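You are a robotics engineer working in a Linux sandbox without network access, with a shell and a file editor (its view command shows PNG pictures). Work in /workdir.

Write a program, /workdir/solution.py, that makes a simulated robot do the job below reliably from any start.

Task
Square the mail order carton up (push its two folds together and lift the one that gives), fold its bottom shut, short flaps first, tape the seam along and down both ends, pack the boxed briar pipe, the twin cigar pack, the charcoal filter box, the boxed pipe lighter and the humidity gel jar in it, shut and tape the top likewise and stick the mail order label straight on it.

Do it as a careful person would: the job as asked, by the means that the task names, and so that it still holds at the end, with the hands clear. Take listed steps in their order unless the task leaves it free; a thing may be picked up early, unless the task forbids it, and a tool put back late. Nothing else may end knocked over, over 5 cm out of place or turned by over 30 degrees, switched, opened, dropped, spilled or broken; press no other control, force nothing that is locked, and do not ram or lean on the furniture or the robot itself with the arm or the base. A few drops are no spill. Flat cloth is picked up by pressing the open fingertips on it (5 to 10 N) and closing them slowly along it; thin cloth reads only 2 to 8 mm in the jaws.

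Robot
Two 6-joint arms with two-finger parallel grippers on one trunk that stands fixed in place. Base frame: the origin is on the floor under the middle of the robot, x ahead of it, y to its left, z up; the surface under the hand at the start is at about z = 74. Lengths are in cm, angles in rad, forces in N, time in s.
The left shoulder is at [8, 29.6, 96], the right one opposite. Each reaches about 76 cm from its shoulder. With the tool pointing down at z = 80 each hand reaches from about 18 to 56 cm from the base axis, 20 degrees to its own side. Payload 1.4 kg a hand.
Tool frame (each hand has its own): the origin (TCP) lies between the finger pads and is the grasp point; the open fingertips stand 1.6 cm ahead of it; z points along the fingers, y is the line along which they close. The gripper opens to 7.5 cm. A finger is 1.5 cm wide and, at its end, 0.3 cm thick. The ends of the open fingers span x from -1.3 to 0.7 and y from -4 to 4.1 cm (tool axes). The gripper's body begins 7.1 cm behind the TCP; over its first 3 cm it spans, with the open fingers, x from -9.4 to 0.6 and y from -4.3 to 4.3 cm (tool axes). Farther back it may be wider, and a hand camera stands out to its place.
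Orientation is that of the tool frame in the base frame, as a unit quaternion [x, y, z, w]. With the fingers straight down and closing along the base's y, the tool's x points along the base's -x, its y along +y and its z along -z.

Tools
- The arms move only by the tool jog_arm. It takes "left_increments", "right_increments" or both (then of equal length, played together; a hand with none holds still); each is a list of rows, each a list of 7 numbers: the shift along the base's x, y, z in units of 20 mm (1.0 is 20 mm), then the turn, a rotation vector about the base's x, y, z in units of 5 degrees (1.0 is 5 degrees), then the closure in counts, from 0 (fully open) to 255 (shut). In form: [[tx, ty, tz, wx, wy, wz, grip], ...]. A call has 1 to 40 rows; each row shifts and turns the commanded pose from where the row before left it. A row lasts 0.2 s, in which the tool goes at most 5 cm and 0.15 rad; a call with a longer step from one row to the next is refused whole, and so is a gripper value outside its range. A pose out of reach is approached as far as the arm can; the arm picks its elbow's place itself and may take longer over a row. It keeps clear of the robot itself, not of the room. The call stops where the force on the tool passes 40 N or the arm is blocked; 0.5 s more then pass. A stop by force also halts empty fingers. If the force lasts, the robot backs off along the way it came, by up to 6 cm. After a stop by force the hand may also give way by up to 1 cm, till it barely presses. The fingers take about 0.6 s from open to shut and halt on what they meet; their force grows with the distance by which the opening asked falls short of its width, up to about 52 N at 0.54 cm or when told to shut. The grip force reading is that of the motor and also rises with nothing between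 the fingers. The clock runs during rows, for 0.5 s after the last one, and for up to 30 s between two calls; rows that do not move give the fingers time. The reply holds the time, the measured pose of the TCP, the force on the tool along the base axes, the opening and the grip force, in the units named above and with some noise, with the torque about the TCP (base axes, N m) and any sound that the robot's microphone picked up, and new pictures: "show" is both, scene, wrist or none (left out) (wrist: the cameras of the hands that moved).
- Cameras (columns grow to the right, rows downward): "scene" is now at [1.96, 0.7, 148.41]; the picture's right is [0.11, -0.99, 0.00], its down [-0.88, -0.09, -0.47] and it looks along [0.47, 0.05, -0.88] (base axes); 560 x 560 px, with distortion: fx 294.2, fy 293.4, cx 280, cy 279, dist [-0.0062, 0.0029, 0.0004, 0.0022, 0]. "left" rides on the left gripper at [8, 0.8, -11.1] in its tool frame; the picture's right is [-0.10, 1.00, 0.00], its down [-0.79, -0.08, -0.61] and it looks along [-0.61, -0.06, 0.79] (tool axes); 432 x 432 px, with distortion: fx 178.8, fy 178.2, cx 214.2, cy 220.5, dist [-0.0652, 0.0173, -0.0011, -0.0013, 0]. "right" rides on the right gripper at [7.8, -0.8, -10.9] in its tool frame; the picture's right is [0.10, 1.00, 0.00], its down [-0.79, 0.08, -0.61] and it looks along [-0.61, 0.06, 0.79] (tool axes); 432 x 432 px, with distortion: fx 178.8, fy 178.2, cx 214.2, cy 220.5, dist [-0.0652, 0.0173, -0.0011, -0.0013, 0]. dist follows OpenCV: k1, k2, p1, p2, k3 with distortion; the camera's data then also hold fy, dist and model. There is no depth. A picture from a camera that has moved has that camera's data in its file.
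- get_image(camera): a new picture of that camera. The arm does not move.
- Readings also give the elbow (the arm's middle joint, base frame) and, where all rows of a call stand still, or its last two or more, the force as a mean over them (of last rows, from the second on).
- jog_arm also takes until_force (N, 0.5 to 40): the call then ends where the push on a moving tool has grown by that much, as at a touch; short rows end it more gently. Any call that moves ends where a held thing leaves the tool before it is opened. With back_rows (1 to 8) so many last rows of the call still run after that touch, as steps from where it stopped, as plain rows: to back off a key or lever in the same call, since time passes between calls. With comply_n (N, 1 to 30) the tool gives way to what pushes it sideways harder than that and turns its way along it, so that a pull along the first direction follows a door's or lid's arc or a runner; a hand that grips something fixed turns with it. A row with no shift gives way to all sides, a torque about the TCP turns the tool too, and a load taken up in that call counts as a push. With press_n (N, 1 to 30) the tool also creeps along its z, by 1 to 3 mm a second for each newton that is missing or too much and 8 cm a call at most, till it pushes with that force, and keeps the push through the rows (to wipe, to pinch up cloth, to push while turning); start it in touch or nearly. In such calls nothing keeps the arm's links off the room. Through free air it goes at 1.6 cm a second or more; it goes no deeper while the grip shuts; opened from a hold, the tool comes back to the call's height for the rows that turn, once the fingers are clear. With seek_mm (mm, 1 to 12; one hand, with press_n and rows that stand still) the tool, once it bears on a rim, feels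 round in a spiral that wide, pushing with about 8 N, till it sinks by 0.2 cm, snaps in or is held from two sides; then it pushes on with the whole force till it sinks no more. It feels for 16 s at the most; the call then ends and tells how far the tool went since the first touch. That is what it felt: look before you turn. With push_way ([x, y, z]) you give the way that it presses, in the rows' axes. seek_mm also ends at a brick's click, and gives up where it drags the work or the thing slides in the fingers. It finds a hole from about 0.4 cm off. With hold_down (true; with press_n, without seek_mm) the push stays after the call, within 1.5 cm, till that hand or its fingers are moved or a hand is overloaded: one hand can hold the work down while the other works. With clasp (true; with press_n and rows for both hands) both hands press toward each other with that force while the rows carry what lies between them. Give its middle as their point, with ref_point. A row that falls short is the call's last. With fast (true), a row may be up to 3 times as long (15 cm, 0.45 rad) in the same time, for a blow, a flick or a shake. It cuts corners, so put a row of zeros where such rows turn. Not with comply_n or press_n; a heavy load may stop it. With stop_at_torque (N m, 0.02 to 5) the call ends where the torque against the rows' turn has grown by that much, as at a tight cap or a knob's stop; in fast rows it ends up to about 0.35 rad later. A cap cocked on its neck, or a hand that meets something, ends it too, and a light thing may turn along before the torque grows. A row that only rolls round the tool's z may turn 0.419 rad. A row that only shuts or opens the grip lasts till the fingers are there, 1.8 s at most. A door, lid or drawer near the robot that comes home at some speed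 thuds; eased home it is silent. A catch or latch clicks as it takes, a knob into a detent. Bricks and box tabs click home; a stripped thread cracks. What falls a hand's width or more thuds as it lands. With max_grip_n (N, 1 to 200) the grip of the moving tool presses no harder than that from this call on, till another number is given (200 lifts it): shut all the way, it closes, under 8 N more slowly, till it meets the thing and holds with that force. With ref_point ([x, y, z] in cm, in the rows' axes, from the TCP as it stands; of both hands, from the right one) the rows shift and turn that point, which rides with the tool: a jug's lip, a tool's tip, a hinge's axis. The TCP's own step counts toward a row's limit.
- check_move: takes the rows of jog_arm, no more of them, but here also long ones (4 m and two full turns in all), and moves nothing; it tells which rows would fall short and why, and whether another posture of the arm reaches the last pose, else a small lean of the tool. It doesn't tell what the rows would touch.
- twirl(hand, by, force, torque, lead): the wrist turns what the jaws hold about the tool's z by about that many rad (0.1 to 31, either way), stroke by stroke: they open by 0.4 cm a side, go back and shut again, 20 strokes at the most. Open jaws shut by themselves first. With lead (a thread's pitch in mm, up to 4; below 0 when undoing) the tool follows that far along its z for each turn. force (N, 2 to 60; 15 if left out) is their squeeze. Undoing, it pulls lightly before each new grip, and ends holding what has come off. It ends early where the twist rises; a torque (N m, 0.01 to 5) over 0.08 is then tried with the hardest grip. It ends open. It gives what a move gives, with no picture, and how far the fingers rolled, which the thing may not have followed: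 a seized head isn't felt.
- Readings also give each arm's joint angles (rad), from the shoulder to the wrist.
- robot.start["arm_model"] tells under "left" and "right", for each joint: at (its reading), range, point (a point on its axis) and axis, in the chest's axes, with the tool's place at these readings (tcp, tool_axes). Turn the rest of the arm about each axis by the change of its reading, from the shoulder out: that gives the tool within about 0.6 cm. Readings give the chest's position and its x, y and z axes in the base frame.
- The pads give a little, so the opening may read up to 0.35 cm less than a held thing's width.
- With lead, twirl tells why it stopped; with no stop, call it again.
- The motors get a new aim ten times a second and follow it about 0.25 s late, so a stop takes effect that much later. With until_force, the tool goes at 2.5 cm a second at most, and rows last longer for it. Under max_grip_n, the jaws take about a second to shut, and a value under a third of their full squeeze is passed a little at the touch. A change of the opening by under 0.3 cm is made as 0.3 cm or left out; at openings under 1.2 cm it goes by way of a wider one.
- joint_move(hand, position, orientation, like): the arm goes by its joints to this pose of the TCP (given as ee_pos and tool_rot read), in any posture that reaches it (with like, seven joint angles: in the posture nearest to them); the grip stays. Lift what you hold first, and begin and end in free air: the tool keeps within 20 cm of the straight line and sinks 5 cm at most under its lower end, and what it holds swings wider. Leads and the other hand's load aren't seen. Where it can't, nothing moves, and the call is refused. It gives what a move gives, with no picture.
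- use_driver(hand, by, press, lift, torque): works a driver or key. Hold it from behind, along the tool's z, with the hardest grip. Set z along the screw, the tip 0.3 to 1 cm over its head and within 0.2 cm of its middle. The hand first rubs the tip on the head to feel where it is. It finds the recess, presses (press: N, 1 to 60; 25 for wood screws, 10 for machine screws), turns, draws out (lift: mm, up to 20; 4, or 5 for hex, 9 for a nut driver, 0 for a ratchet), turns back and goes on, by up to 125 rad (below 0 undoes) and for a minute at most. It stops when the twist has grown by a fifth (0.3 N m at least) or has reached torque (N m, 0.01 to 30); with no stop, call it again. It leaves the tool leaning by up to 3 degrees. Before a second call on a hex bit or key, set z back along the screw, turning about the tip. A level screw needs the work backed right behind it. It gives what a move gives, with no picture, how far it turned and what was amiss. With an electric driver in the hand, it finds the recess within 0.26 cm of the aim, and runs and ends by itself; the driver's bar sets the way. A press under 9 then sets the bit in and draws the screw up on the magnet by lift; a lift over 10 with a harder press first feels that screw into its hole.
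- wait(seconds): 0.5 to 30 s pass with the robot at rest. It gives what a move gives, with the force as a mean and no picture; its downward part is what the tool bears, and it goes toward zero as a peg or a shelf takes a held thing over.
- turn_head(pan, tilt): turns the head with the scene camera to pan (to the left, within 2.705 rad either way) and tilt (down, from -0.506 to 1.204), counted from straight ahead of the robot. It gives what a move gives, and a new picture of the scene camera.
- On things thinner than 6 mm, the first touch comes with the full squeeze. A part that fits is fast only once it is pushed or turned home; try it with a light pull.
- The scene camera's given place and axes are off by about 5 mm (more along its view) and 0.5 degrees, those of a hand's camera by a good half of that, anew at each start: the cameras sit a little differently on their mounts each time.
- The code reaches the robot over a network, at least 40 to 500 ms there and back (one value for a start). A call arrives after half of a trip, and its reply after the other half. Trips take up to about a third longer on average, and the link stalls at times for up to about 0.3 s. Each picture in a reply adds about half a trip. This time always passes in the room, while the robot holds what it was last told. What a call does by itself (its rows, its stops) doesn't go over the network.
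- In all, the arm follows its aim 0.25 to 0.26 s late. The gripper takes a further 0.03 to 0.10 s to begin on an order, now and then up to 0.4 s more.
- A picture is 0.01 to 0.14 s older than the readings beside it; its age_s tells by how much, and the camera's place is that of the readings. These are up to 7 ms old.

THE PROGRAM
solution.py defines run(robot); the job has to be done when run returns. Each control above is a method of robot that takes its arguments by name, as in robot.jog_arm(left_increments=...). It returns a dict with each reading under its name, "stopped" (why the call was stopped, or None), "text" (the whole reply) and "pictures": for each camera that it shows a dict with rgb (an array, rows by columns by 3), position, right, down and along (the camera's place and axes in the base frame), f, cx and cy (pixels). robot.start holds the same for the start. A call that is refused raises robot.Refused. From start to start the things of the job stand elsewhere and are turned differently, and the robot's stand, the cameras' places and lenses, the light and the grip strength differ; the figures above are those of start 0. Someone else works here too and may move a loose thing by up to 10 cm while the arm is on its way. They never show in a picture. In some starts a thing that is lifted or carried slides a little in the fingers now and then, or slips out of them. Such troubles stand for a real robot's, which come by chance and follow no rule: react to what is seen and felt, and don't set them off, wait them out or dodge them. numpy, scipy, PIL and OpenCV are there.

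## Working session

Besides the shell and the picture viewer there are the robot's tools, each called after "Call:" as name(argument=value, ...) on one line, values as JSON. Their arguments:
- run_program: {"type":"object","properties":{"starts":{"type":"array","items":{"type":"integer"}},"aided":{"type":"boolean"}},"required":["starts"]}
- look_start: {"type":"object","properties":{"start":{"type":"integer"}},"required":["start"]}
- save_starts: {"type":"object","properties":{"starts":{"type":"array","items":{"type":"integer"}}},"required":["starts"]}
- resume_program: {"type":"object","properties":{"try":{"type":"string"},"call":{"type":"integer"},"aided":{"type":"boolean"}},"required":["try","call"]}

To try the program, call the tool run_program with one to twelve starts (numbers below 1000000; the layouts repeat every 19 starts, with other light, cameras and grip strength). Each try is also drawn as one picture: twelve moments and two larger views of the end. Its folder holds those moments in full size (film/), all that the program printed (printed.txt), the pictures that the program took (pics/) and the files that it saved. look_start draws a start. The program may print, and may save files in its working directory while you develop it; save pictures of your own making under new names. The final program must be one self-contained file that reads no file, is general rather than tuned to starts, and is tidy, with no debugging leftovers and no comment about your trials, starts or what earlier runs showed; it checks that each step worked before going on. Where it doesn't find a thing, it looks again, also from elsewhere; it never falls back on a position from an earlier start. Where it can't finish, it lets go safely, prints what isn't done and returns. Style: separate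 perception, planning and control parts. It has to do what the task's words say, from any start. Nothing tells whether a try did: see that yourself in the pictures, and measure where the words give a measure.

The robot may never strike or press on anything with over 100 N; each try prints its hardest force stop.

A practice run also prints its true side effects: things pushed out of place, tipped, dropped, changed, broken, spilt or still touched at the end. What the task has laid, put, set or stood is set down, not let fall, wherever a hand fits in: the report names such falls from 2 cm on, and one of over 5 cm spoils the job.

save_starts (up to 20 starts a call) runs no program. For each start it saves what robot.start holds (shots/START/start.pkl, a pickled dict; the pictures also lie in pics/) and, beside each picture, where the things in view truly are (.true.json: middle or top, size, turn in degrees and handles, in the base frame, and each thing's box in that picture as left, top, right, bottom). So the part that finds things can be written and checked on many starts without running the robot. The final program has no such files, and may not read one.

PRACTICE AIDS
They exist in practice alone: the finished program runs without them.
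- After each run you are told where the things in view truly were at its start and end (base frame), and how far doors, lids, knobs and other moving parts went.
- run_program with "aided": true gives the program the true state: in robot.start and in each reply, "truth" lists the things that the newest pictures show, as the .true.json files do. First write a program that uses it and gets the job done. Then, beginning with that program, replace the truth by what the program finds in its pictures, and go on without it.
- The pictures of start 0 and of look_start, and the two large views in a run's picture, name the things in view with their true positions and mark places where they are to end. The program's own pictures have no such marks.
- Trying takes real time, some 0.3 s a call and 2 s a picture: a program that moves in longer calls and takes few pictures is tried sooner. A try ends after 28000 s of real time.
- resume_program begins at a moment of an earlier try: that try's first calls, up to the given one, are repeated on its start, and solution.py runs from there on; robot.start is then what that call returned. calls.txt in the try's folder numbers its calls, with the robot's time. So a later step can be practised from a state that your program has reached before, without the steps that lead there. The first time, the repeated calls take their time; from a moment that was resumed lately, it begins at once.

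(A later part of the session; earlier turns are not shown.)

```bash
cd /workdir && cat src/70_skills.py; cat mp.py; ls runs/110_start357 runs/110_start357/pics | tail -40
```

```text
# ======================================================================================
# Skills: looking, travelling and carrying
# ======================================================================================

CARTON = "carton"
HOME = {LEFT: np.array([-0.3, -0.61, 1.93, 0.89, 1.38, -0.14]), RIGHT: np.array([-0.96, -0.61, 1.93, 0.89, 1.38, -0.14])}
GAZES = [(-0.15, 1.0, {}), (-0.8, 1.1, {RIGHT: (1.5, 0.8, -0.8)}), (0.3, 0.95, {LEFT: (-0.66, 0, 0)})]
CALIBRATION_POSTURES = np.array([[-0.08, 0.28, 1.31, 1.38, 1.25, 1.16], [0.21, -0.26, 2.37, 0.56, 1.78, 0.77],
                                 [0.62, -0.07, 1.6, 1.4, 1.98, 0.37], [0.62, -0.26, 2.16, 1.09, 1.83, -1.2]])
GOODS_GRIP, GOODS_WEIGHT, CARTON_WEIGHT, HANDLE_WIDTH = 14, 0.6, 1.1, 2.2


def holds(hand, name):
    """Whether the opening fits the thing. A box may have tumbled onto its side."""
    return np.abs(hand.width - (HANDLE_WIDTH if name == GUN else SHAPES[name].size[1:])).min() < 0.9


class Worker:
    def __init__(self, robot):
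        self.body, self.world = Body(robot), World()
        self.carried, self.pinched, self.guesses = {}, {}, []
        self.chosen, self.doubts = {}, collections.Counter()

    @property
    def arms(self):
        return {name: hand.arm for name, hand in self.body.hands.items()}

    def other(self, hand):
        return self.body.right if hand == LEFT else self.body.left

    def sight(self, hand):
        return Sight(hand, self.body.picture(hand), self.body.hands[hand].readings)

    def look(self, *hands):
        """Views of the scene camera and of the given hands' cameras."""
        errors = self.world.errors
        return [corrected(self.body.picture("scene"), errors["scene"])] + [self.sight(hand).corrected(errors[hand]) for hand in hands]

    def look_from_above(self, place):
        """Views of the scene camera and, if it can be held over the place, of the left hand's camera."""
        if self.rate(look_down(), place).min() > HOPELESS:
            return self.look()
        self.travel(LEFT, look_down().way(self.choose(look_down(), place), place)["enter"][0])
        views = self.look(LEFT)
        self.park(LEFT)
        return views

    def search(self, *names):
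        """Looks with the hands parked; for what is missing, again with head and arms turned, and behind the carton.

        Tells which things were not found.
        """
        missing = self.world.survey(*self.look(), names)
        if not missing:
            return []
        parked = [hand for hand in SIDE if self.is_parked(hand)]
        for pan, tilt, turns in GAZES[1:] + GAZES[:1]:
            self.body.turn_head(pan, tilt)
            if parked:
                self.body.swing({hand: [HOME[hand] + np.r_[turns.get(hand, ZERO), ZERO]] for hand in parked})
            missing = missing and self.world.survey(*self.look(), missing)
        for left in (10, -6):
            if missing and self.world.carton and LEFT in parked:
                behind = replace(self.rim(), yaw=0).sub(15, left)
                missing = self.world.survey(self.look_from_above(behind)[-1], missing)
        return missing

    def find(self, *names):
        missing = self.search(*names)
        expect(not set(missing) - {LEAFLET}, "not found: " + ", ".join(missing))

    def get_ready(self):
        self.body.swing({hand: [HOME[hand]] for hand in SIDE})
        self.body.turn_head(*GAZES[0][:2])
        self.find(*SHAPES)
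        scene, before, sights = self.body.picture("scene"), dict(self.world.places), []
        for posture in CALIBRATION_POSTURES:
            self.body.swing({hand: [posture] for hand in SIDE})
            sights += [self.sight(hand) for hand in SIDE]
        self.body.swing({hand: [HOME[hand]] for hand in SIDE})
        self.find(*SHAPES)
        marks = {name: before[name] for name in (FLAT, PIPE, FILTERS, LIGHTER, JAR)
                 if norm(before[name].at() - self.world.places[name].at()) < 0.6}
        errors = calibrate(scene, sights, marks) if FLAT in marks else None
        expect(errors, "the cameras could not be calibrated")
        self.world.errors, self.world.table = errors, None
        for name, hand in self.body.hands.items():
            hand.recalibrate(calibrated_arm(name, errors[name]))
        self.find(*SHAPES)

    def see_carton(self):
        """Looks with the scene camera and, failing that, with the hands' cameras too."""
        held = [box for hand in self.body.hands.values() for box in hand.held_boxes()]
        guesses, self.guesses = self.guesses, []
        return any(self.world.follow_carton([view.without(held, 4) for view in self.look(*hands)], guesses)
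                   for hands in ((), SIDE))

    def find_carton(self):
        """Parks the hands and looks. Flaps that were shut may have sprung open."""
        self.park(*SIDE)
        self.guesses += [self.world.carton.but(upper=AJAR)] * int(self.world.carton.upper[0] > 60)
        expect(self.see_carton(), "the carton is not as it was left")

    def go(self, name, goal, opening=None):
        hand = self.body.hands[name]
        route = plan_route(hand.arm, hand.wanted, goal, max(hand.width, opening or 0), hand.cargo.balls,
                           self.world.obstacles(carton=True), self.other(name).balls())
        if route is None:
            raise Trouble(f"the {name} arm finds no free way")
        self.body.swing({name: route}, opening, 0.6 if hand.cargo.weight else 1.0)

    def travel(self, hand, aim):
        self.go(hand, self.arms[hand].reach(aim), aim.opening)

    def is_parked(self, hand):
        return np.allclose(self.body.hands[hand].wanted, HOME[hand], atol=0.15)

    def park(self, *hands):
        for hand in hands:
            if not self.is_parked(hand):
                self.go(hand, HOME[hand])
            self.body.regain(hand)

    def rate(self, gesture, place, thing=CARTON):
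        handled = self.world.boards if thing == CARTON else self.world.places[thing].put(SHAPES[thing].bounds) * (thing == FEEDER)
        return gesture.rate(self.arms[gesture.hand], place, self.world.obstacles((thing,), thing != CARTON),
                            handled, self.other(gesture.hand).balls())

    def choose(self, gesture, place, thing=CARTON):
        """The best style. One that has just led into trouble counts as worse."""
        costs = self.rate(gesture, place, thing)
        if costs.min() > HOPELESS:
            raise Trouble(f"the {gesture.hand} hand cannot get at the {thing}")
        choices = [(gesture.hand, gesture.name, thing, style) for style in range(len(costs))]
        style = (costs + [0.3 * self.doubts[choice] for choice in choices]).argmin()
        self.chosen[gesture.hand] = choices[style]
        return style

    def approach(self, thing, where, *gestures):
        """Takes the hands to the start of the gestures, looks again, and follows a thing that has been moved.

        where() gives the gestures' frame. Gives the gestures' ways.
        """
        hands = [gesture.hand for gesture in gestures]
        for _ in range(3):
            place, styles = where(), []
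            for gesture in gestures:
                styles.append(self.choose(gesture, place, thing))
                self.travel(gesture.hand, gesture.way(styles[-1], place)[gesture.rated[0]][0])
            if thing == CARTON:
                self.see_carton()
            elif not self.world.confirm(self.look(*hands), thing):
                self.park(*hands)
                self.find(thing)
                continue
            if where().is_near(place, 2.5, 10):
                return [gesture.way(style, where()) for gesture, style in zip(gestures, styles)]
        raise Trouble(f"the {thing} is not where it was seen")

    def take_hold(self, name, gesture):
        """Grips a good or the gun."""
        hand = self.body.hands[gesture.hand]
        way, = self.approach(name, lambda: self.world.places[name], gesture)
        self.body.move(**{hand.name: way["enter"]}, speed=7)
        self.body.settle(hand.name)
        expect(hand.miss[2] < 1.7, f"the fingers have landed on the {name}")
        self.body.grip(hand.name, force=HARDEST_GRIP if name == GUN else GOODS_GRIP)
        place = self.world.places.pop(name)
        expect(holds(hand, name), f"the {name} is not in the fingers")
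        weight, centre = (GUN_WEIGHT, GUN_CENTRE) if name == GUN else (GOODS_WEIGHT, ZERO)
        hand.cargo = Cargo.of(place.put(SHAPES[name].bounds), hand.pose(), weight, place.at(*centre))
        self.carried[hand.name] = name, way

    def lift(self, hand):
        """Lifts what a hand has gripped, and gives the style in which it is held."""
        name, way = self.carried[hand]
        self.body.move(**{hand: way["enter"][0].but(opening=SHUT)}, speed=7)
        expect(holds(self.body.hands[hand], name), f"the {name} has left the fingers")
        return way.style

    def put(self, hand, aims):
        """Lowers what a hand carries through the aims until it bears on its rest, and lets go."""
        (name, _), hand, rest = self.carried[hand], self.body.hands[hand], aims[-1]
        expect(holds(hand, name), f"the {name} has left the fingers")
        down = [aim.but(opening=SHUT) for aim in (*aims[:-1], rest.moved(Z))]
        self.body.move(**{hand.name: down}, speed=7)
        self.body.settle(hand.name)
        self.body.move(**{hand.name: rest.but(opening=SHUT, force=-2 * Z)}, speed=3)
        hand.cargo = Cargo()
        del self.carried[hand.name]
        self.body.move(**{hand.name: rest.but(opening=SHUT, force=-Z)}, hold=2)
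        self.body.grip(hand.name, rest.opening)
        self.body.move(**{hand.name: aims[::-1]}, speed=7)

    def set_down(self, hand, spot=None):
        """Sets what a hand carries on a spot, or back where it was."""
        name, way = self.carried[hand]
        way = way.at(spot or way.place)
        self.travel(hand, way["enter"][0].but(opening=SHUT))
        self.put(hand, way["enter"])
        self.world.places[name] = way.place

    def shift(self, name, gesture, spot):
        self.take_hold(name, gesture)
        self.lift(gesture.hand)
        self.set_down(gesture.hand, spot)

    def drag_to(self, thing, where, place):
        """The hands go on by as much as friction has held them back."""
        ways = self.approach(thing, where, *side_by_side(*(drag(hand, thing == FLAT) for hand in SIDE), self.arms, (where(), place)))
        self.body.move(*(way["enter"] + way.gliding("press", place) for way in ways), speed=5)
        self.body.move(*([hand.aim.moved(-hand.miss * (1, 1, 0)), hand.aim] + way.at(place)["enter"][::-1]
                         for hand, way in zip(self.body.hands.values(), ways)), speed=5)

    def rim(self):
        return self.world.carton.rim

    def pinch(self, gesture):
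        """Takes hold of a flap of the standing carton, unless the hand has it already. Gives the gesture's way."""
        if gesture.hand not in self.pinched:
            way, = self.approach(CARTON, self.rim, gesture)
            self.body.move(**{gesture.hand: way["enter"]}, speed=6)
            expect(0.1 < self.body.grip(gesture.hand) < 1, "the flap is not in the fingers")
            self.pinched[gesture.hand] = way
        return self.pinched[gesture.hand]

    def release(self, hand):
        if hand in self.pinched:
            leave = self.pinched.pop(hand)["leave"]
            self.body.grip(hand, leave[0].opening)
            self.body.move(**{hand: leave}, speed=7)

    def let_go(self):
        """Eases all pushes, backs the hands off, puts back what they carry and parks them."""
        hands = self.body.hands
        self.carried = {name: load for name, load in self.carried.items() if holds(hands[name], load[0])}
        empty = [name for name in hands if name not in self.carried and not self.is_parked(name)]
        for name in empty:
            hands[name].cargo = Cargo()
        moves = [self.body.relax]
        for move, names in ((self.back_off, set(empty) - set(self.pinched)), (self.release, SIDE), (self.park, empty),
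                            (self.set_down, self.carried), (self.park, SIDE)):
            moves += [functools.partial(move, name) for name in sorted(names)]
        for move in moves:
            with contextlib.suppress(Trouble):
                move()

    def back_off(self, name):
        def room(aim):
            centres, radii = hand.arm.balls(hand.arm.reach(aim), hand.width)
            return min((gaps(centres, self.world.obstacles()) - radii).min(), 1.0)

        hand = self.body.hands[name]
        if hand.width > 0.1:
            self.body.grip(name, min(hand.width + 2.5, WIDE))
        ways_out = [hand.aim.backed(back).moved(up * Z) for back, up in ((5, 0), (3, 4), (0, 5))]
        self.body.move(**{name: max(ways_out, key=room)}, speed=5)

"""mp.py crop scale cols RUN_START:picnum,... (self-contained runs; negative = from the end, scene only)"""
import sys,glob,cv2
from mont import grid,label
crop=sys.argv[1]; sc=float(sys.argv[2]); ims=[]
for a in sys.argv[4:]:
    r,cs=a.split(':'); run,st=r.split('_'); d=f'/workdir/runs/{run}_start{st}/pics'
    for c in cs.split(','):
        f=sorted(glob.glob(d+'/*scene.png'))[int(c)] if int(c)<0 else glob.glob(f'{d}/{int(c):03d}_*.png')[0]
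        im=cv2.imread(f); x0,y0,x1,y1=(0,0,560,560) if crop=='-' else map(int,crop.split(','))
        size=(int((x1-x0)*sc),int((y1-y0)*sc))
        im=cv2.resize(im[y0:y1,x0:x1] if 'scene' in f else im,size,interpolation=cv2.INTER_CUBIC if sc>1 else cv2.INTER_AREA)
        ims.append(label(im[:,:,::-1],f'{st}:{f.split("/")[-1][:5]}'))
grid(ims,int(sys.argv[3]))
388_scene.json
388_scene.png
390_scene.json
390_scene.png
391_left.json
391_left.png
397_scene.json
397_scene.png
405_scene.json
405_scene.png
406_left.json
406_left.png
412_scene.json
412_scene.png
413_scene.json
413_scene.png
414_scene.json
414_scene.png
416_scene.json
416_scene.png
417_scene.json
417_scene.png
419_scene.json
419_scene.png
420_scene.json
420_scene.png
422_scene.json
422_scene.png
424_scene.json
424_scene.png
425_left.json
425_left.png
427_scene.json
427_scene.png
428_scene.json
428_scene.png
430_scene.json
430_scene.png
431_left.json
431_left.png
```

View /workdir/runs/110_start352/film.png

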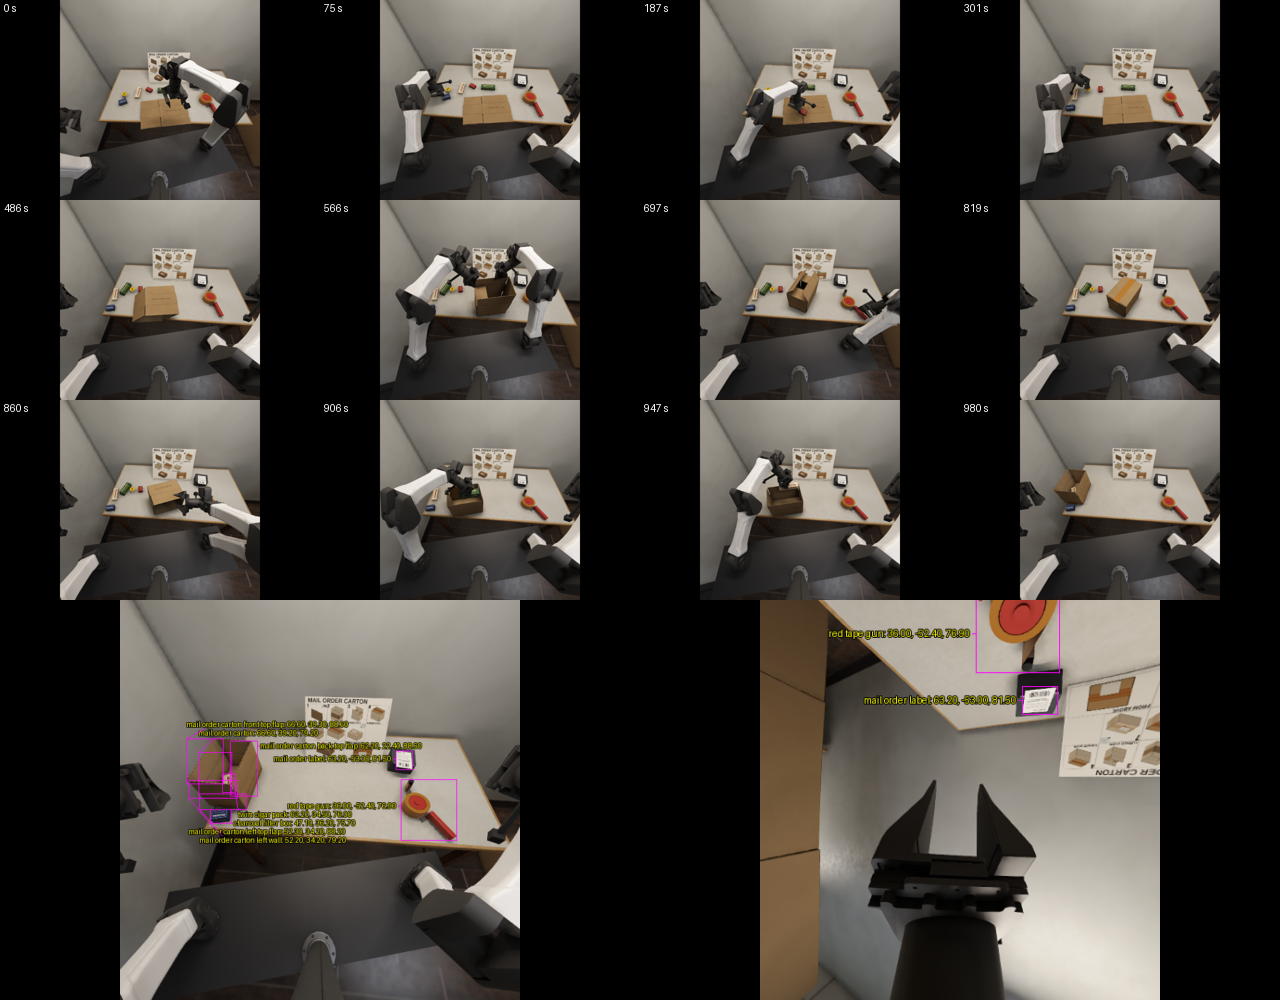

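```bash
cd /workdir && ls runs/110_start352; tail -42 runs/110_start352/calls.txt | cut -c1-260; ls runs/110_start352/pics | grep png | tail -16 | tr '\n' ' '; cat src/60_control.py
```

```text
calls.txt
film
film.png
pics
printed.txt
solution.py
351 893.1 s get_image
352 895.2 s jog_arm
353 896.2 s jog_arm
354 899.5 s jog_arm
355 901.2 s jog_arm
356 905.9 s jog_arm
357 906.2 s get_image
358 910.6 s jog_arm
359 911.6 s jog_arm
360 912.9 s jog_arm
361 914.3 s jog_arm
362 916.2 s jog_arm
363 920.5 s jog_arm
364 920.8 s get_image
365 921.4 s get_image
366 925.7 s jog_arm
367 926.1 s get_image
368 931.8 s jog_arm
369 932.1 s get_image
370 932.7 s get_image
371 934.8 s jog_arm
372 935.8 s jog_arm
373 939.1 s jog_arm
374 940.7 s jog_arm
375 946.4 s jog_arm
376 946.7 s get_image
377 951.4 s jog_arm
378 953.0 s jog_arm
379 960.8 s jog_arm
380 962.6 s jog_arm
381 963.7 s jog_arm
382 965.0 s jog_arm
383 966.5 s jog_arm
384 968.6 s jog_arm
385 970.4 s jog_arm
386 975.5 s jog_arm
387 976.6 s joint_move
388 977.6 s joint_move
389 978.0 s get_image
390 978.7 s get_image
391 979.3 s get_image
392 979.9 s get_image
366_scene.png 368_scene.png 378_scene.png 380_scene.png 381_left.png 387_scene.png 394_scene.png 395_left.png 397_scene.png 399_scene.png 400_left.png 406_scene.png 419_scene.png 420_scene.png 421_left.png 422_right.png # ======================================================================================
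# Control
# ======================================================================================

ROW_TIME, ROW_SHIFT, ROW_TURN, ROWS_PER_CALL = 0.2, 4.6, 0.14, 40
FRICTION_LAG = np.radians([0.2, 0.47, 0.36, 0.26, 0.45, 0.3])
SAG = np.radians([0.0, 0.15, -0.24, 0.08, -0.04, 0.09])
HARDEST_GRIP = 200
SLIPPED = re.compile(r"row (?P<row>\d+) \((?P<hand>left|right) hand\): the held thing left")
FELL_SHORT = re.compile(r"(?P<hand>left|right) hand out of reach.*?row (?P<row>\d+).*?short by (?P<by>[\d.]+) cm")


class Trouble(Exception):
    """A step did not work."""


def expect(condition, trouble):
    if not condition:
        raise Trouble(trouble)


@dataclass
class Cargo:
    """What a hand carries, in tool axes."""
    boxes: list = ()
    weight: float = 0.0
    centre: np.ndarray = field(default_factory=ZERO.copy)

    @classmethod
    def of(cls, boxes, aim, weight, centre):
        return cls([(box - aim.tcp) @ aim.axes for box in boxes], weight, (centre - aim.tcp) @ aim.axes)

    @property
    def balls(self):
        return np.pad(filled(self.boxes, 2.5), ((0, 0), (0, 1))) if self.boxes else ()


class Hand:
    """One soft arm: it pushes by being told to go beyond where it is meant to be."""

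    def __init__(self, name, reply):
        self.name, self.arm, self.cargo = name, Arm(name), Cargo()
        self.read(reply)
        self.aim = Aim(ZERO, DOWN, self.width)
        self.give_in()
        self.adrift = False

    def read(self, reply):
        self.readings = np.array(reply[self.name + "_joint angles"], float)[[0, 1, 3, 4, 5, 6]]
        self.width = reply[self.name + "_grip_width"]
        self.read_pose = (np.array(reply[self.name + "_ee_pos"], float),
                          Rotation.from_quat(reply[self.name + "_tool_rot"]).as_matrix())

    def give_in(self):
        """Takes the measured pose as the aim, as the robot does after a stop."""
        self.aim, self.wanted = self.pose(), self.joints
        self.told, self.told_pose = self.readings, self.read_pose
        self.lag = self.trim = np.zeros(6)
        self.adrift = True

    def recalibrate(self, arm):
        self.wanted = self.wanted + arm.offsets - self.arm.offsets
        self.arm = arm
        self.aim = self.pose(self.wanted)

    @property
    def joints(self):
        return self.readings + self.arm.offsets

    def pose(self, joints=None):
        tcp, axes, _, _ = self.arm.chain(self.joints if joints is None else joints)
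        return Aim(tcp + axes @ self.aim.ref, axes, self.aim.opening, ref=self.aim.ref)

    @property
    def miss(self):
        return self.pose().point - self.aim.point

    def balls(self, loaded=True):
        return self.arm.balls(self.joints, self.width, self.cargo.balls if loaded else ())

    def held_boxes(self):
        pose = self.pose()
        return [pose.tcp + box @ pose.axes.T for box in self.cargo.boxes]

    def order(self, joints, aim):
        """The joint readings to ask for, so that the arm gets to `joints` and pushes as aimed."""
        tcp, axes, _, _ = self.arm.chain(joints)
        strain = self.arm.strain(joints, aim.point, aim.force, aim.moment)
        strain = strain + self.arm.strain(joints, tcp + axes @ self.cargo.centre, self.cargo.weight * Z)
        self.lag = np.clip(self.lag + 2 * (joints - self.wanted), -FRICTION_LAG, FRICTION_LAG)
        self.trim = self.trim * np.exp(-3 * np.abs(joints - self.wanted).max())
        self.wanted, self.aim = joints, aim
        order = joints + strain + self.lag + SAG + self.trim - self.arm.offsets
        return np.clip(order, JOINT_LOW - 0.02, JOINT_HIGH + 0.02)

    def trail(self, order, count):
        return np.linspace(self.told, order, count + 1)

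    def rows_needed(self, order):
        tcps, axes, _, _ = Arm(self.name).chain(self.trail(order, 8))
        shifts, turns = norm(np.diff(tcps, axis=0)), norm(to_rotvec(axes[1:] @ axes[:-1].swapaxes(1, 2)))
        return int(8 * max(shifts.max() / ROW_SHIFT, turns.max() / ROW_TURN)) + 1

    def tell(self, order):
        self.told, self.told_pose = order, Arm(self.name).chain(order)[:2]

    def row(self, order):
        tcp, axes = self.told_pose
        self.tell(order)
        shift, turned = self.told_pose[0] - tcp, np.degrees(to_rotvec(self.told_pose[1] @ axes.T))
        return [*(shift / 2).tolist(), *(turned / 5).tolist(), int(round(255 * (1 - np.clip(self.aim.opening / WIDE, 0, 1))))]

    def halt(self, before, order, short):
        """Notes that the rows have ended `short` cm before an order."""
        length = norm(np.subtract(*Arm(self.name).chain(np.array([before, order]))[0]))
        self.tell(order + (before - order) * min(short / (length + 1e-6), 1))
        self.adrift = True


class Body:
    """Moves the two arms and takes pictures."""

    def __init__(self, robot):
        self.robot = robot
        self.hands = {name: Hand(name, robot.start) for name in SIDE}
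        self.left, self.right = self.hands[LEFT], self.hands[RIGHT]
        self.heard = ""

    def play(self, steps, **options):
        """Sends steps, each {hand: (joints, aim)}, as rows.

        It goes on where a mere flap has left the fingers, or where a row has fallen a little short.
        """
        hands = {name: self.hands[name] for name in steps[0]}
        rows, trails, owners = {name: [] for name in hands}, {name: [hand.told] for name, hand in hands.items()}, [0]
        for k, step in enumerate(steps):
            orders = {name: hand.order(*step[name]) for name, hand in hands.items()}
            count = max(hand.rows_needed(orders[name]) for name, hand in hands.items())
            owners += [k] * count
            for name, hand in hands.items():
                trails[name] += list(hand.trail(orders[name], count)[1:])
                rows[name] += [hand.row(order) for order in trails[name][-count:]]
        still = {name: (hand.wanted, hand.aim) for name, hand in self.hands.items()}
        for first in range(0, len(owners) - 1, ROWS_PER_CALL):
            increments = {name + "_increments": rows[name][first:first + ROWS_PER_CALL] for name in hands}
            try:
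                reply = self.take(self.robot.jog_arm(**increments, **options), hands)
            except self.robot.Refused as refusal:
                for name, hand in hands.items():
                    hand.tell(trails[name][first])
                raise Trouble(f"a move was refused: {refusal}") from refusal
            slip, short = SLIPPED.search(reply["stopped"] or ""), FELL_SHORT.search(reply["text"])
            if slip and not self.hands[slip["hand"]].cargo.weight:
                return self.play([{**still, **step} for step in steps[owners[first + int(slip["row"])]:]], **options)
            expect(not reply["stopped"], reply["stopped"])
            if short:
                row = first + int(short["row"])
                for name, hand in hands.items():
                    hand.halt(*trails[name][row - 1:row + 1], float(short["by"]) * (name == short["hand"]))
                expect(float(short["by"]) < 3, f"the {short['hand']} arm is hemmed in")
                return self.play(steps[owners[row] + 1:], **options) if owners[row] < owners[-1] else None

    def take(self, reply, moving):
        self.heard += reply.get("heard") or ""
        for name, hand in self.hands.items():
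            if name in moving:
                hand.read(reply)
            if reply["stopped"]:
                hand.give_in()
            hand.read(reply)
        return reply

    def regain(self, name):
        """A stop leaves the robot's commanded pose uncertain. A move to a given pose, in free air, makes it known again."""
        hand = self.hands[name]
        if hand.adrift:
            tcp, axes = hand.told_pose
            with contextlib.suppress(self.robot.Refused):
                reply = self.robot.joint_move(hand=name, position=tcp.tolist(), like=np.insert(hand.told, 2, 0).tolist(),
                                              orientation=Rotation.from_matrix(axes).as_quat().tolist())
                hand.adrift = bool(self.take(reply, [name])["stopped"])

    def move(self, left=None, right=None, speed=10.0, hold=0, **options):
        """Takes the hands in step through their aims, on straight lines."""
        ways = {name: way if isinstance(way, list) else [way] for name, way in ((LEFT, left), (RIGHT, right)) if way}
        starts = {name: self.hands[name].aim for name in ways}
        steps = []
        for k in range(max(map(len, ways.values()))):
            ends = {name: way[min(k, len(way) - 1)] for name, way in ways.items()}
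            time = max(starts[name].time_to(ends[name], speed) for name in ways)
            for part in np.linspace(0, 1, int(time / ROW_TIME) + 2)[1:]:
                aims = {name: starts[name].toward(ends[name], part) for name in ways}
                steps.append({name: (self.hands[name].arm.reach(aim), aim) for name, aim in aims.items()})
            starts = ends
        self.play(steps + steps[-1:] * hold, **options)

    def swing(self, routes, opening=None, pace=1.0):
        """Takes hands through postures, {hand: [joints]}, on straight lines of their joints."""
        paths = {name: np.array([self.hands[name].wanted, *route]) for name, route in routes.items()}
        lengths = {name: np.cumsum(np.r_[0, np.abs(np.diff(path, axis=0)).max(1) + 1e-6]) for name, path in paths.items()}
        count = int(max(length[-1] for length in lengths.values()) / (0.09 * pace)) + 1
        steps = []
        for part in np.cumsum(np.r_[0.25, 0.6, np.ones(count), 0.6, 0.25]) / (count + 1.7):
            step = {}
            for name, path in paths.items():
                joints = np.array([np.interp(part * lengths[name][-1], lengths[name], angles) for angles in path.T])
                aim = self.hands[name].pose(joints)
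                step[name] = joints, aim if opening is None else aim.but(opening=opening)
            steps.append(step)
        self.play(steps)

    def relax(self):
        """Takes all push off the hands, where they are."""
        for hand in self.hands.values():
            hand.aim, hand.wanted = hand.pose(), hand.joints
        self.move(self.left.aim, self.right.aim, hold=3)

    def settle(self, *names):
        """Takes out what friction has left between the aims and the measured poses."""
        for name in names:
            hand = self.hands[name]
            hand.trim = hand.trim + np.clip(hand.wanted - hand.joints, -0.015, 0.015)
        self.move(**{name: self.hands[name].aim for name in names})

    def grip(self, name, opening=SHUT, force=HARDEST_GRIP):
        """Shuts or opens the fingers and gives their opening."""
        self.move(**{name: self.hands[name].aim.but(opening=opening)}, hold=4, max_grip_n=force)
        return self.hands[name].width

    def turn_head(self, pan, tilt):
        self.robot.turn_head(pan=pan, tilt=tilt)

    def picture(self, camera):
        """A view in which all that the robot itself covers is marked as hidden."""
        view = View(self.robot.get_image(camera=camera)["pictures"][camera])
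        for hand in self.hands.values():
            centres, radii = hand.balls(loaded=False)
            view = view.without_balls(centres, 1.15 * radii + 0.7)
        return view.without([PLATE], 3) if camera == "scene" else view
```

```bash
cd /workdir && python3 mp.py 150,160,380,360 1.8 3 110_357:405,406,412,424,425,431
```

```text
(720, 1242, 3)
```

View /workdir/v/a.png

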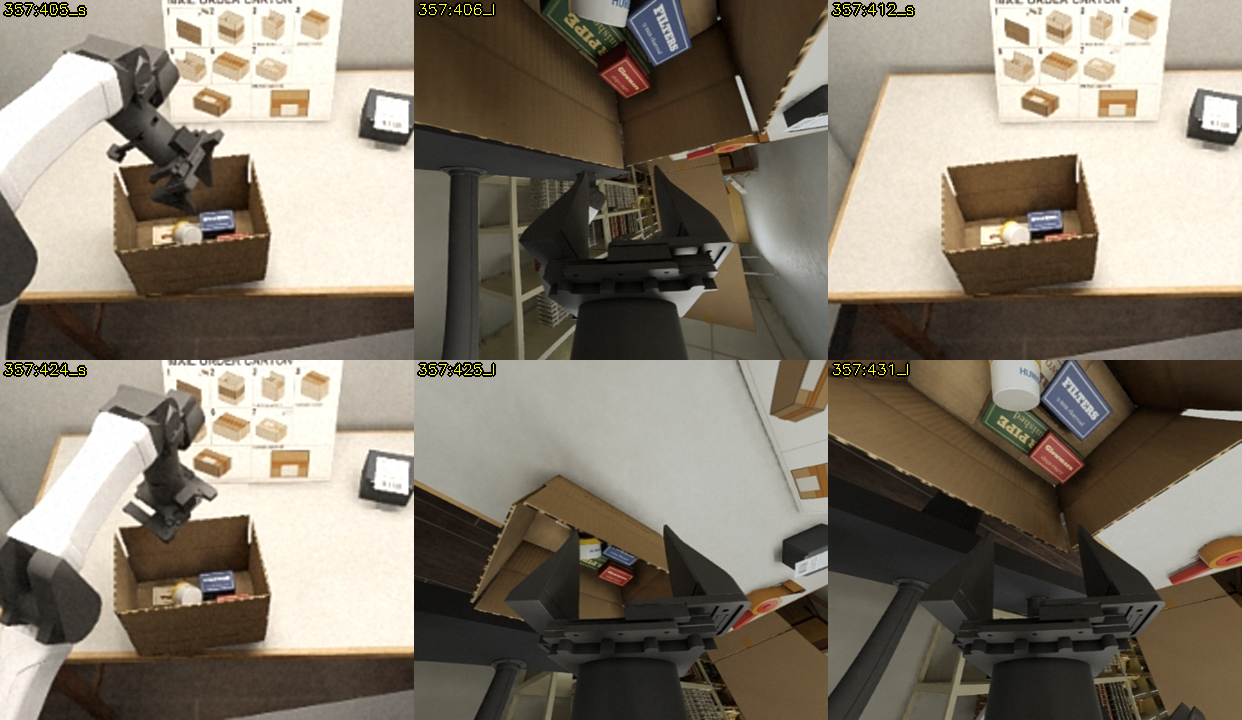

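```bash
cd /workdir && python3 mp.py 100,130,360,360 1.6 3 110_357:390,391,397 110_352:399,400,406; sed -n 280,354p src/45_gestures.py; grep -n "SLOTS" src/*.py | head; cat src/15_arm.py
```

```text
(736, 1248, 3)


@functools.lru_cache(maxsize=None)
def grasp(hand, name, level=True):
    """Takes a good across its width. Unless `level`, the jaws may lean, which reaches farther."""
    length, width, height = SHAPES[name].size

    def build(tilt, shift, roll, yaw):
        low = max(0.5 + 0.9 * abs(sind(tilt)) + 3.5 * abs(sind(roll)), height - 2.8)
        opening = min(width + 2 + abs(roll) / 15, WIDE)
        aim = Aim(np.array([0, 0, low]), rot_z(yaw) @ rot_x(roll) @ rot_y(tilt) @ DOWN, opening).about(0.6 * Z)
        aim = aim.but(point=np.array([shift, 0, aim.point[2]]))
        depth = WALL + FLAP + 2 - SLOTS[name][3]
        return {"enter": [aim.moved(5.5 * Z), aim], "carry": [aim.but(opening=SHUT).moved(depth * Z)],
                "set": [aim.but(opening=width + 0.9).moved(up * Z) for up in np.linspace(depth, 0, 5)]}

    gesture = Gesture(hand, build, tilt=(0, 10, -10, 20, -20, 30, -30, 42, -42),
                      shift=[shift for shift in (0, 2, -2, 4, -4) if abs(shift) < length / 2 - 1.4],
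                      roll=(0,) if level or name == JAR else (0, 10, -10, 18, -18),
                      yaw=range(0, 360, 30 if name == JAR else 180))
    return gesture.only(costs=np.array([abs(s["tilt"]) / 200 + abs(s["shift"]) / 25 + abs(s["roll"]) / 40 for s in gesture.styles]))


@functools.lru_cache(maxsize=None)
def look_down():
    """Holds the left hand's camera over a place at the height of the carton's rim."""
    def build(tilt, yaw):
        return {"enter": [Aim(np.array([0, 0, 22.0]), rot_z(yaw) @ rot_y(-tilt) @ DOWN, WIDE, ref=np.array([8, 0.8, -11.1]))
                          .moved(-tilt / 8 * Z)]}

    return Gesture(LEFT, build, tilt=(10, 20, 0), yaw=(-45, -90, 0, -135))


def rake(hand, depth, height):
    """Shut fingers reach over a good that lies too far off, and draw it nearer."""
    def build(tilt, flip):
        axes = rot_y(-tilt) @ DOWN @ rot_z(flip)
        start = Aim(np.array([depth + 1.2 + 1.3 * np.tan(np.radians(tilt + 15)), 0, height - 1.1]), axes)
        return {"enter": [start.moved(4 * Z - 3 * X), start.moved(2 * Z), start], "draw": [start.moved(-8 * X)],
                "leave": [start.moved(5 * Z - 7 * X)]}

    return Gesture(hand, build, tilt=(25, 35, 45, 52), flip=(90, -90))


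@functools.lru_cache(maxsize=None)
def carry_label():
    """Peels the label off by its free end and lays it down; told in the frame of the label's middle.

    Its glue holds on to the lower finger, so the upper finger pins it down while the jaws open.
    """
    def build(skew, steep, flip):
        def aim(ahead, height, dip, opening=SHUT):
            return Aim(np.array([ahead - 3.6, 0, height]), rot_y(dip) @ rot_z(skew) @ frame(X, -cosd(flip) * Y), opening)

        def pin(ahead, opening, push=8.0, height=0.3):
            return aim(ahead, height, 93, opening).but(ref=TIP - cosd(flip) * opening / 2 * Y, force=-push * Z)

        mouth = aim(0, 0.2, steep, 7.4 * sind(steep))
        return {"enter": [mouth.moved(rot_y(steep) @ (-4.6, 0, 0)), mouth],
                "close": [mouth.but(opening=opening) for opening in np.arange(0, mouth.opening, 0.4)[::-1]],
                "peel": [aim(ahead, height, steep + 5) for ahead, height in ((0.7, 2.3), (1.8, 4.3), (3, 6.3), (4, 8.3), (5, 11.3))],
                "lay": [aim(0, 8, 25), aim(0.4, 4, 33), aim(0, 1.6, 33)],
                "pin": [aim(0.3, 1.2, 65), pin(0.6, SHUT, 0, 1.0), pin(1.8, 1.4, 0, 1.0), pin(1.8, 1.4, 2), pin(1.8, 1.4)],
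                "free": [pin(3, 4), pin(4, WIDE)],
                "touch": [pin(4, WIDE, 0, 4), pin(4, WIDE, 0, -0.3), pin(4, WIDE)],
                "rub": [pin(8.8, WIDE), pin(-1.8, WIDE), pin(-1.8, WIDE, 0)], "leave": [pin(-1.8, WIDE, 0, 4)]}

    gesture = Gesture(RIGHT, build, skew=(25, 12, 0, 38, -15), steep=(30, 38, 45), flip=(0, 180))
    return gesture.only(costs=gesture.costs + [(style["steep"] - 30) / 50 for style in gesture.styles])


def lay_label(costs=None):
    return carry_label().only("lay", "pin", "rub", costs=costs)


src/45_gestures.py:12:SLOTS = {PIPE: (-2.9, -4.2, 90, 0.7), CIGARS: (3.3, -4.0, 90, 0.7), FILTERS: (3.2, -4.5, 90, 3.3),
src/45_gestures.py:292:        depth = WALL + FLAP + 2 - SLOTS[name][3]
src/50_layout.py:32:        aims = gesture.way(style, ORIGIN.sub(*SLOTS[name]))["set"]
src/50_layout.py:39:    gesture, slot = grasp(LEFT, name), carton.place.sub(*SLOTS[name])
src/50_layout.py:125:        demands += [(slot_grasp(name).only("set"), slot) for name, slot in SLOTS.items() if end == TOP]
src/80_job.py:21:                **{f"pack the {name}": [step(self.pack, name)] for name in SLOTS},
src/80_job.py:408:        way, = self.approach(CARTON, lambda: self.world.carton.place.sub(*SLOTS[name]).sub(yaw=turns[style]),
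# ======================================================================================
# Arm model
# ======================================================================================

LEFT, RIGHT = "left", "right"
SIDE = {LEFT: 1.0, RIGHT: -1.0}
TIP = np.array([0.0, 0.0, 1.6])
WIDE, SHUT = 7.5, 0.0
JOINT_LOW = np.array([-2.55, -1.5, 0.42, -1.52, 0.2, -2.04])
JOINT_HIGH = np.array([3.0, 2.03, 2.9, 1.52, 2.95, 2.04])
SERVO_STIFFNESS = np.array([80.0, 80.0, 80.0, 10.0, 10.0, 10.0])


@dataclass
class Aim:
    """The tool point `ref` is at `point` and pushes there with `force` and `moment`."""
    point: np.ndarray
    axes: np.ndarray
    opening: float = SHUT
    force: np.ndarray = field(default_factory=ZERO.copy)
    ref: np.ndarray = field(default_factory=TIP.copy)
    moment: np.ndarray = field(default_factory=ZERO.copy)

    @property
    def tcp(self):
        return self.point - self.axes @ self.ref

    def but(self, **changes):
        return replace(self, **changes)

    def moved(self, shift):
        return self.but(point=self.point + shift)

    def backed(self, distance):
        return self.moved(-distance * self.axes[:, 2])

    def put(self, place):
        """The aim in the base frame, if it is told in that of a place."""
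        rotation = rot_z(place.yaw)
        return self.but(point=place.at(*self.point), axes=rotation @ self.axes,
                        force=rotation @ self.force, moment=rotation @ self.moment)

    def relaxed(self):
        return self.but(force=ZERO, moment=ZERO)

    def about(self, ref):
        """The same aim, told for another tool point."""
        shift = self.axes @ np.subtract(ref, self.ref)
        return self.but(point=self.point + shift, ref=ref, moment=self.moment - np.cross(shift / 100, self.force))

    def time_to(self, other, speed):
        turned = np.degrees(norm(to_rotvec(other.axes @ self.axes.T)))
        return max(norm(self.about(other.ref).point - other.point) / speed, turned / 33, norm(other.force - self.force) / 20)

    def toward(self, other, part):
        start = self.about(other.ref)

        def blend(name):
            return getattr(start, name) * (1 - part) + getattr(other, name) * part

        axes = from_rotvec(to_rotvec(other.axes @ start.axes.T) * part) @ start.axes
        return other.but(point=blend("point"), axes=axes, force=blend("force"), moment=blend("moment"))


@functools.lru_cache(maxsize=None)
def hand_balls(side, opening):
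    """Balls (x, y, z, radius) that fill the gripper and its camera, in tool axes."""
    balls = [(8.1, 0.8 * side, -12.1, 2.0)]
    balls += [(x, 0, -12.1, 0.9) for x in (0, 1.8, 3.6, 5.4)]
    balls += [(-4.4, 0, z, 3.1) for z in (-10.5, -14, -17)]
    balls += [(x, y, -8.1, 1.1) for x in (-8.5, -6.4, -4.4, -2.4, -0.3) for y in (-3.3, 3.3)]
    balls += [(x, y, -8.1, 1.1) for x in (-8.5, -0.3) for y in (-1.1, 1.1)]
    for z, heel in ((1.4, -1.0), (0.4, -2.0), (-0.8, -3.2), (-2.2, -4.5), (-3.9, -6.2), (-6.1, -9.4)):
        radius = min(0.15 + 0.135 * (1.6 - z), 1.1)
        for x in np.linspace(0.65 - radius, heel + radius, 2 + int(-heel / 4)):
            balls += [(x, s * (opening / 2 + radius), z, radius) for s in (-1, 1)]
    return np.array(balls)


class Arm:
    """Kinematics of one arm, whose true joint angles are its readings plus offsets."""

    LINKS = np.array([[0, 0, 0], [2, 0, 0], [0, 0, 26.4], [-6, 0, 24.5], [0, 0, 7.4], [0, 0, 0]])

    def __init__(self, hand, offsets=np.zeros(6), shift=ZERO):
        self.hand, self.side, self.offsets, self.shift = hand, SIDE[hand], offsets, shift
        self.shoulder = np.array([6.0, 30.0 * self.side, 96.0]) + shift
        self.low, self.high = JOINT_LOW + offsets, JOINT_HIGH + offsets

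    def shrinkage(self, line):
        """The share by which the line from shoulder to wrist is shorter: a stretched arm loses its shift."""
        gain = unit(line) @ self.shift + 0.5 * self.shift.any()
        return np.interp(norm(line), (44, 48.5, 51), (0, 0.3, 0.85)) * gain / norm(line)

    def chain(self, joints):
        """TCP, tool axes, joint places and joint axes, for one posture or an array of them."""
        rotation = np.broadcast_to(np.eye(3), joints.shape[:-1] + (3, 3))
        point, points, axes = self.shoulder, [], []
        for k, axis in enumerate((-self.side * Z, Y, Y, Y, -self.side * X, Y)):
            point = point + rotation @ self.LINKS[k]
            if k == 3:
                point = point - (point - points[1]) * self.shrinkage(point - points[1])[..., None]
            points.append(point)
            axes.append(rotation @ axis)
            rotation = rotation @ turn(axis, joints[..., k])
        tcp = point + rotation @ np.array([4.4, -16.63 * self.side, 0])
        return tcp, rotation @ rot_x(90 * self.side), np.stack(points, -2), np.stack(axes, -2)

    def posture(self, tcp, axes):
        """Joint angles for tool poses, and how far (rad) they are inside their ranges."""
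        wrist = tcp - 4.4 * axes[..., 0] - 16.63 * axes[..., 2] - self.shoulder
        azimuth = np.arctan2(wrist[..., 1], wrist[..., 0])
        local = turn(Z, -azimuth) @ axes
        pitch = (np.arctan2(local[..., 0, 2], local[..., 2, 2]) + 1.25) % (2 * np.pi) - 1.25
        out = norm(wrist[..., :2]) - 2 - 7.4 * np.sin(pitch)
        up = wrist[..., 2] - 7.4 * np.cos(pitch)
        line = wanted = np.stack([out * np.cos(azimuth), out * np.sin(azimuth), up], -1)
        for _ in range(3):
            line = wanted / (1 - self.shrinkage(line))[..., None]
        upper, fore = 26.4, np.hypot(6, 24.5)
        stretch = (norm(line) ** 2 - upper ** 2 - fore ** 2) / (2 * upper * fore)
        bend = np.arccos(np.clip(stretch, -1, 1))
        lift = np.arctan2(out, up) - np.arctan2(fore * np.sin(bend), upper + fore * np.cos(bend))
        elbow = bend + np.arctan2(6, 24.5)
        across = np.cos(pitch)[..., None] * local[..., 0, :] - np.sin(pitch)[..., None] * local[..., 2, :]
        joints = np.stack([-self.side * azimuth, lift, elbow, pitch - lift - elbow,
                           np.arccos(np.clip(-self.side * local[..., 1, 2], -1, 1)),
                           self.side * np.arctan2(across[..., 1], across[..., 0])], -1)
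        return joints, self.margin(joints) - np.maximum(np.abs(stretch) - 1, 0)

    def margin(self, joints):
        return np.minimum(joints - self.low, self.high - joints).min(-1)

    def strain(self, joints, point, force, moment=ZERO):
        """How far (rad) the joints have to be told beyond their places to give a push."""
        _, _, points, axes = self.chain(joints)
        torques = np.cross((point[..., None, :] - points) / 100, force[..., None, :]) + moment[..., None, :]
        return (torques * axes).sum(-1) / SERVO_STIFFNESS

    def reach(self, aim):
        """Joint angles for an aim; at a joint's end the tool leans, but keeps its point."""
        joints, _ = self.posture(aim.tcp, aim.axes)
        strain = self.strain(joints, aim.point, aim.force, aim.moment)
        low, high = self.low - np.minimum(strain, 0), self.high - np.maximum(strain, 0)
        if np.all((joints >= low) & (joints <= high)):
            return joints
        for _ in range(6):
            joints = np.clip(joints, low, high)
            tcp, tool, points, axes = self.chain(joints)
            point = tcp + tool @ aim.ref
            miss = np.r_[aim.point - point, 1.5 * to_rotvec(aim.axes @ tool.T)]
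            slopes = np.vstack([np.cross(axes, point - points).T, 1.5 * axes.T])
            bounds = np.maximum(low - joints, -0.25), np.minimum(high - joints, 0.25)
            joints = joints + lsq_linear(slopes, miss, bounds, method="bvls").x
        return joints

    def balls(self, joints, opening, cargo=()):
        """Centres and radii of balls that fill the arm, the hand and its cargo."""
        tcp, tool, points, axes = self.chain(joints)
        hand = np.vstack([hand_balls(self.side, round(opening, 1)), np.reshape(cargo, (-1, 4))])
        shoulder, elbow, pitch, wrist = (points[..., k, :] for k in (1, 2, 3, 4))
        links = [(wrist + self.side * k * axes[..., 4, :], 3.4) for k in (0, 3.5, 6.5)] + [(pitch, 4.2)]
        links += [(elbow + k * (pitch - elbow), 3.9) for k in (0, 0.2, 0.4, 0.6, 0.8)]
        links += [(shoulder + k * (elbow - shoulder), 4.3) for k in (0.5, 0.75)]
        centres = [np.stack([link[0] for link in links], -2), tcp[..., None, :] + hand[:, :3] @ tool.swapaxes(-1, -2)]
        return np.concatenate(centres, -2), np.r_[[link[1] for link in links], hand[:, 3]]
```

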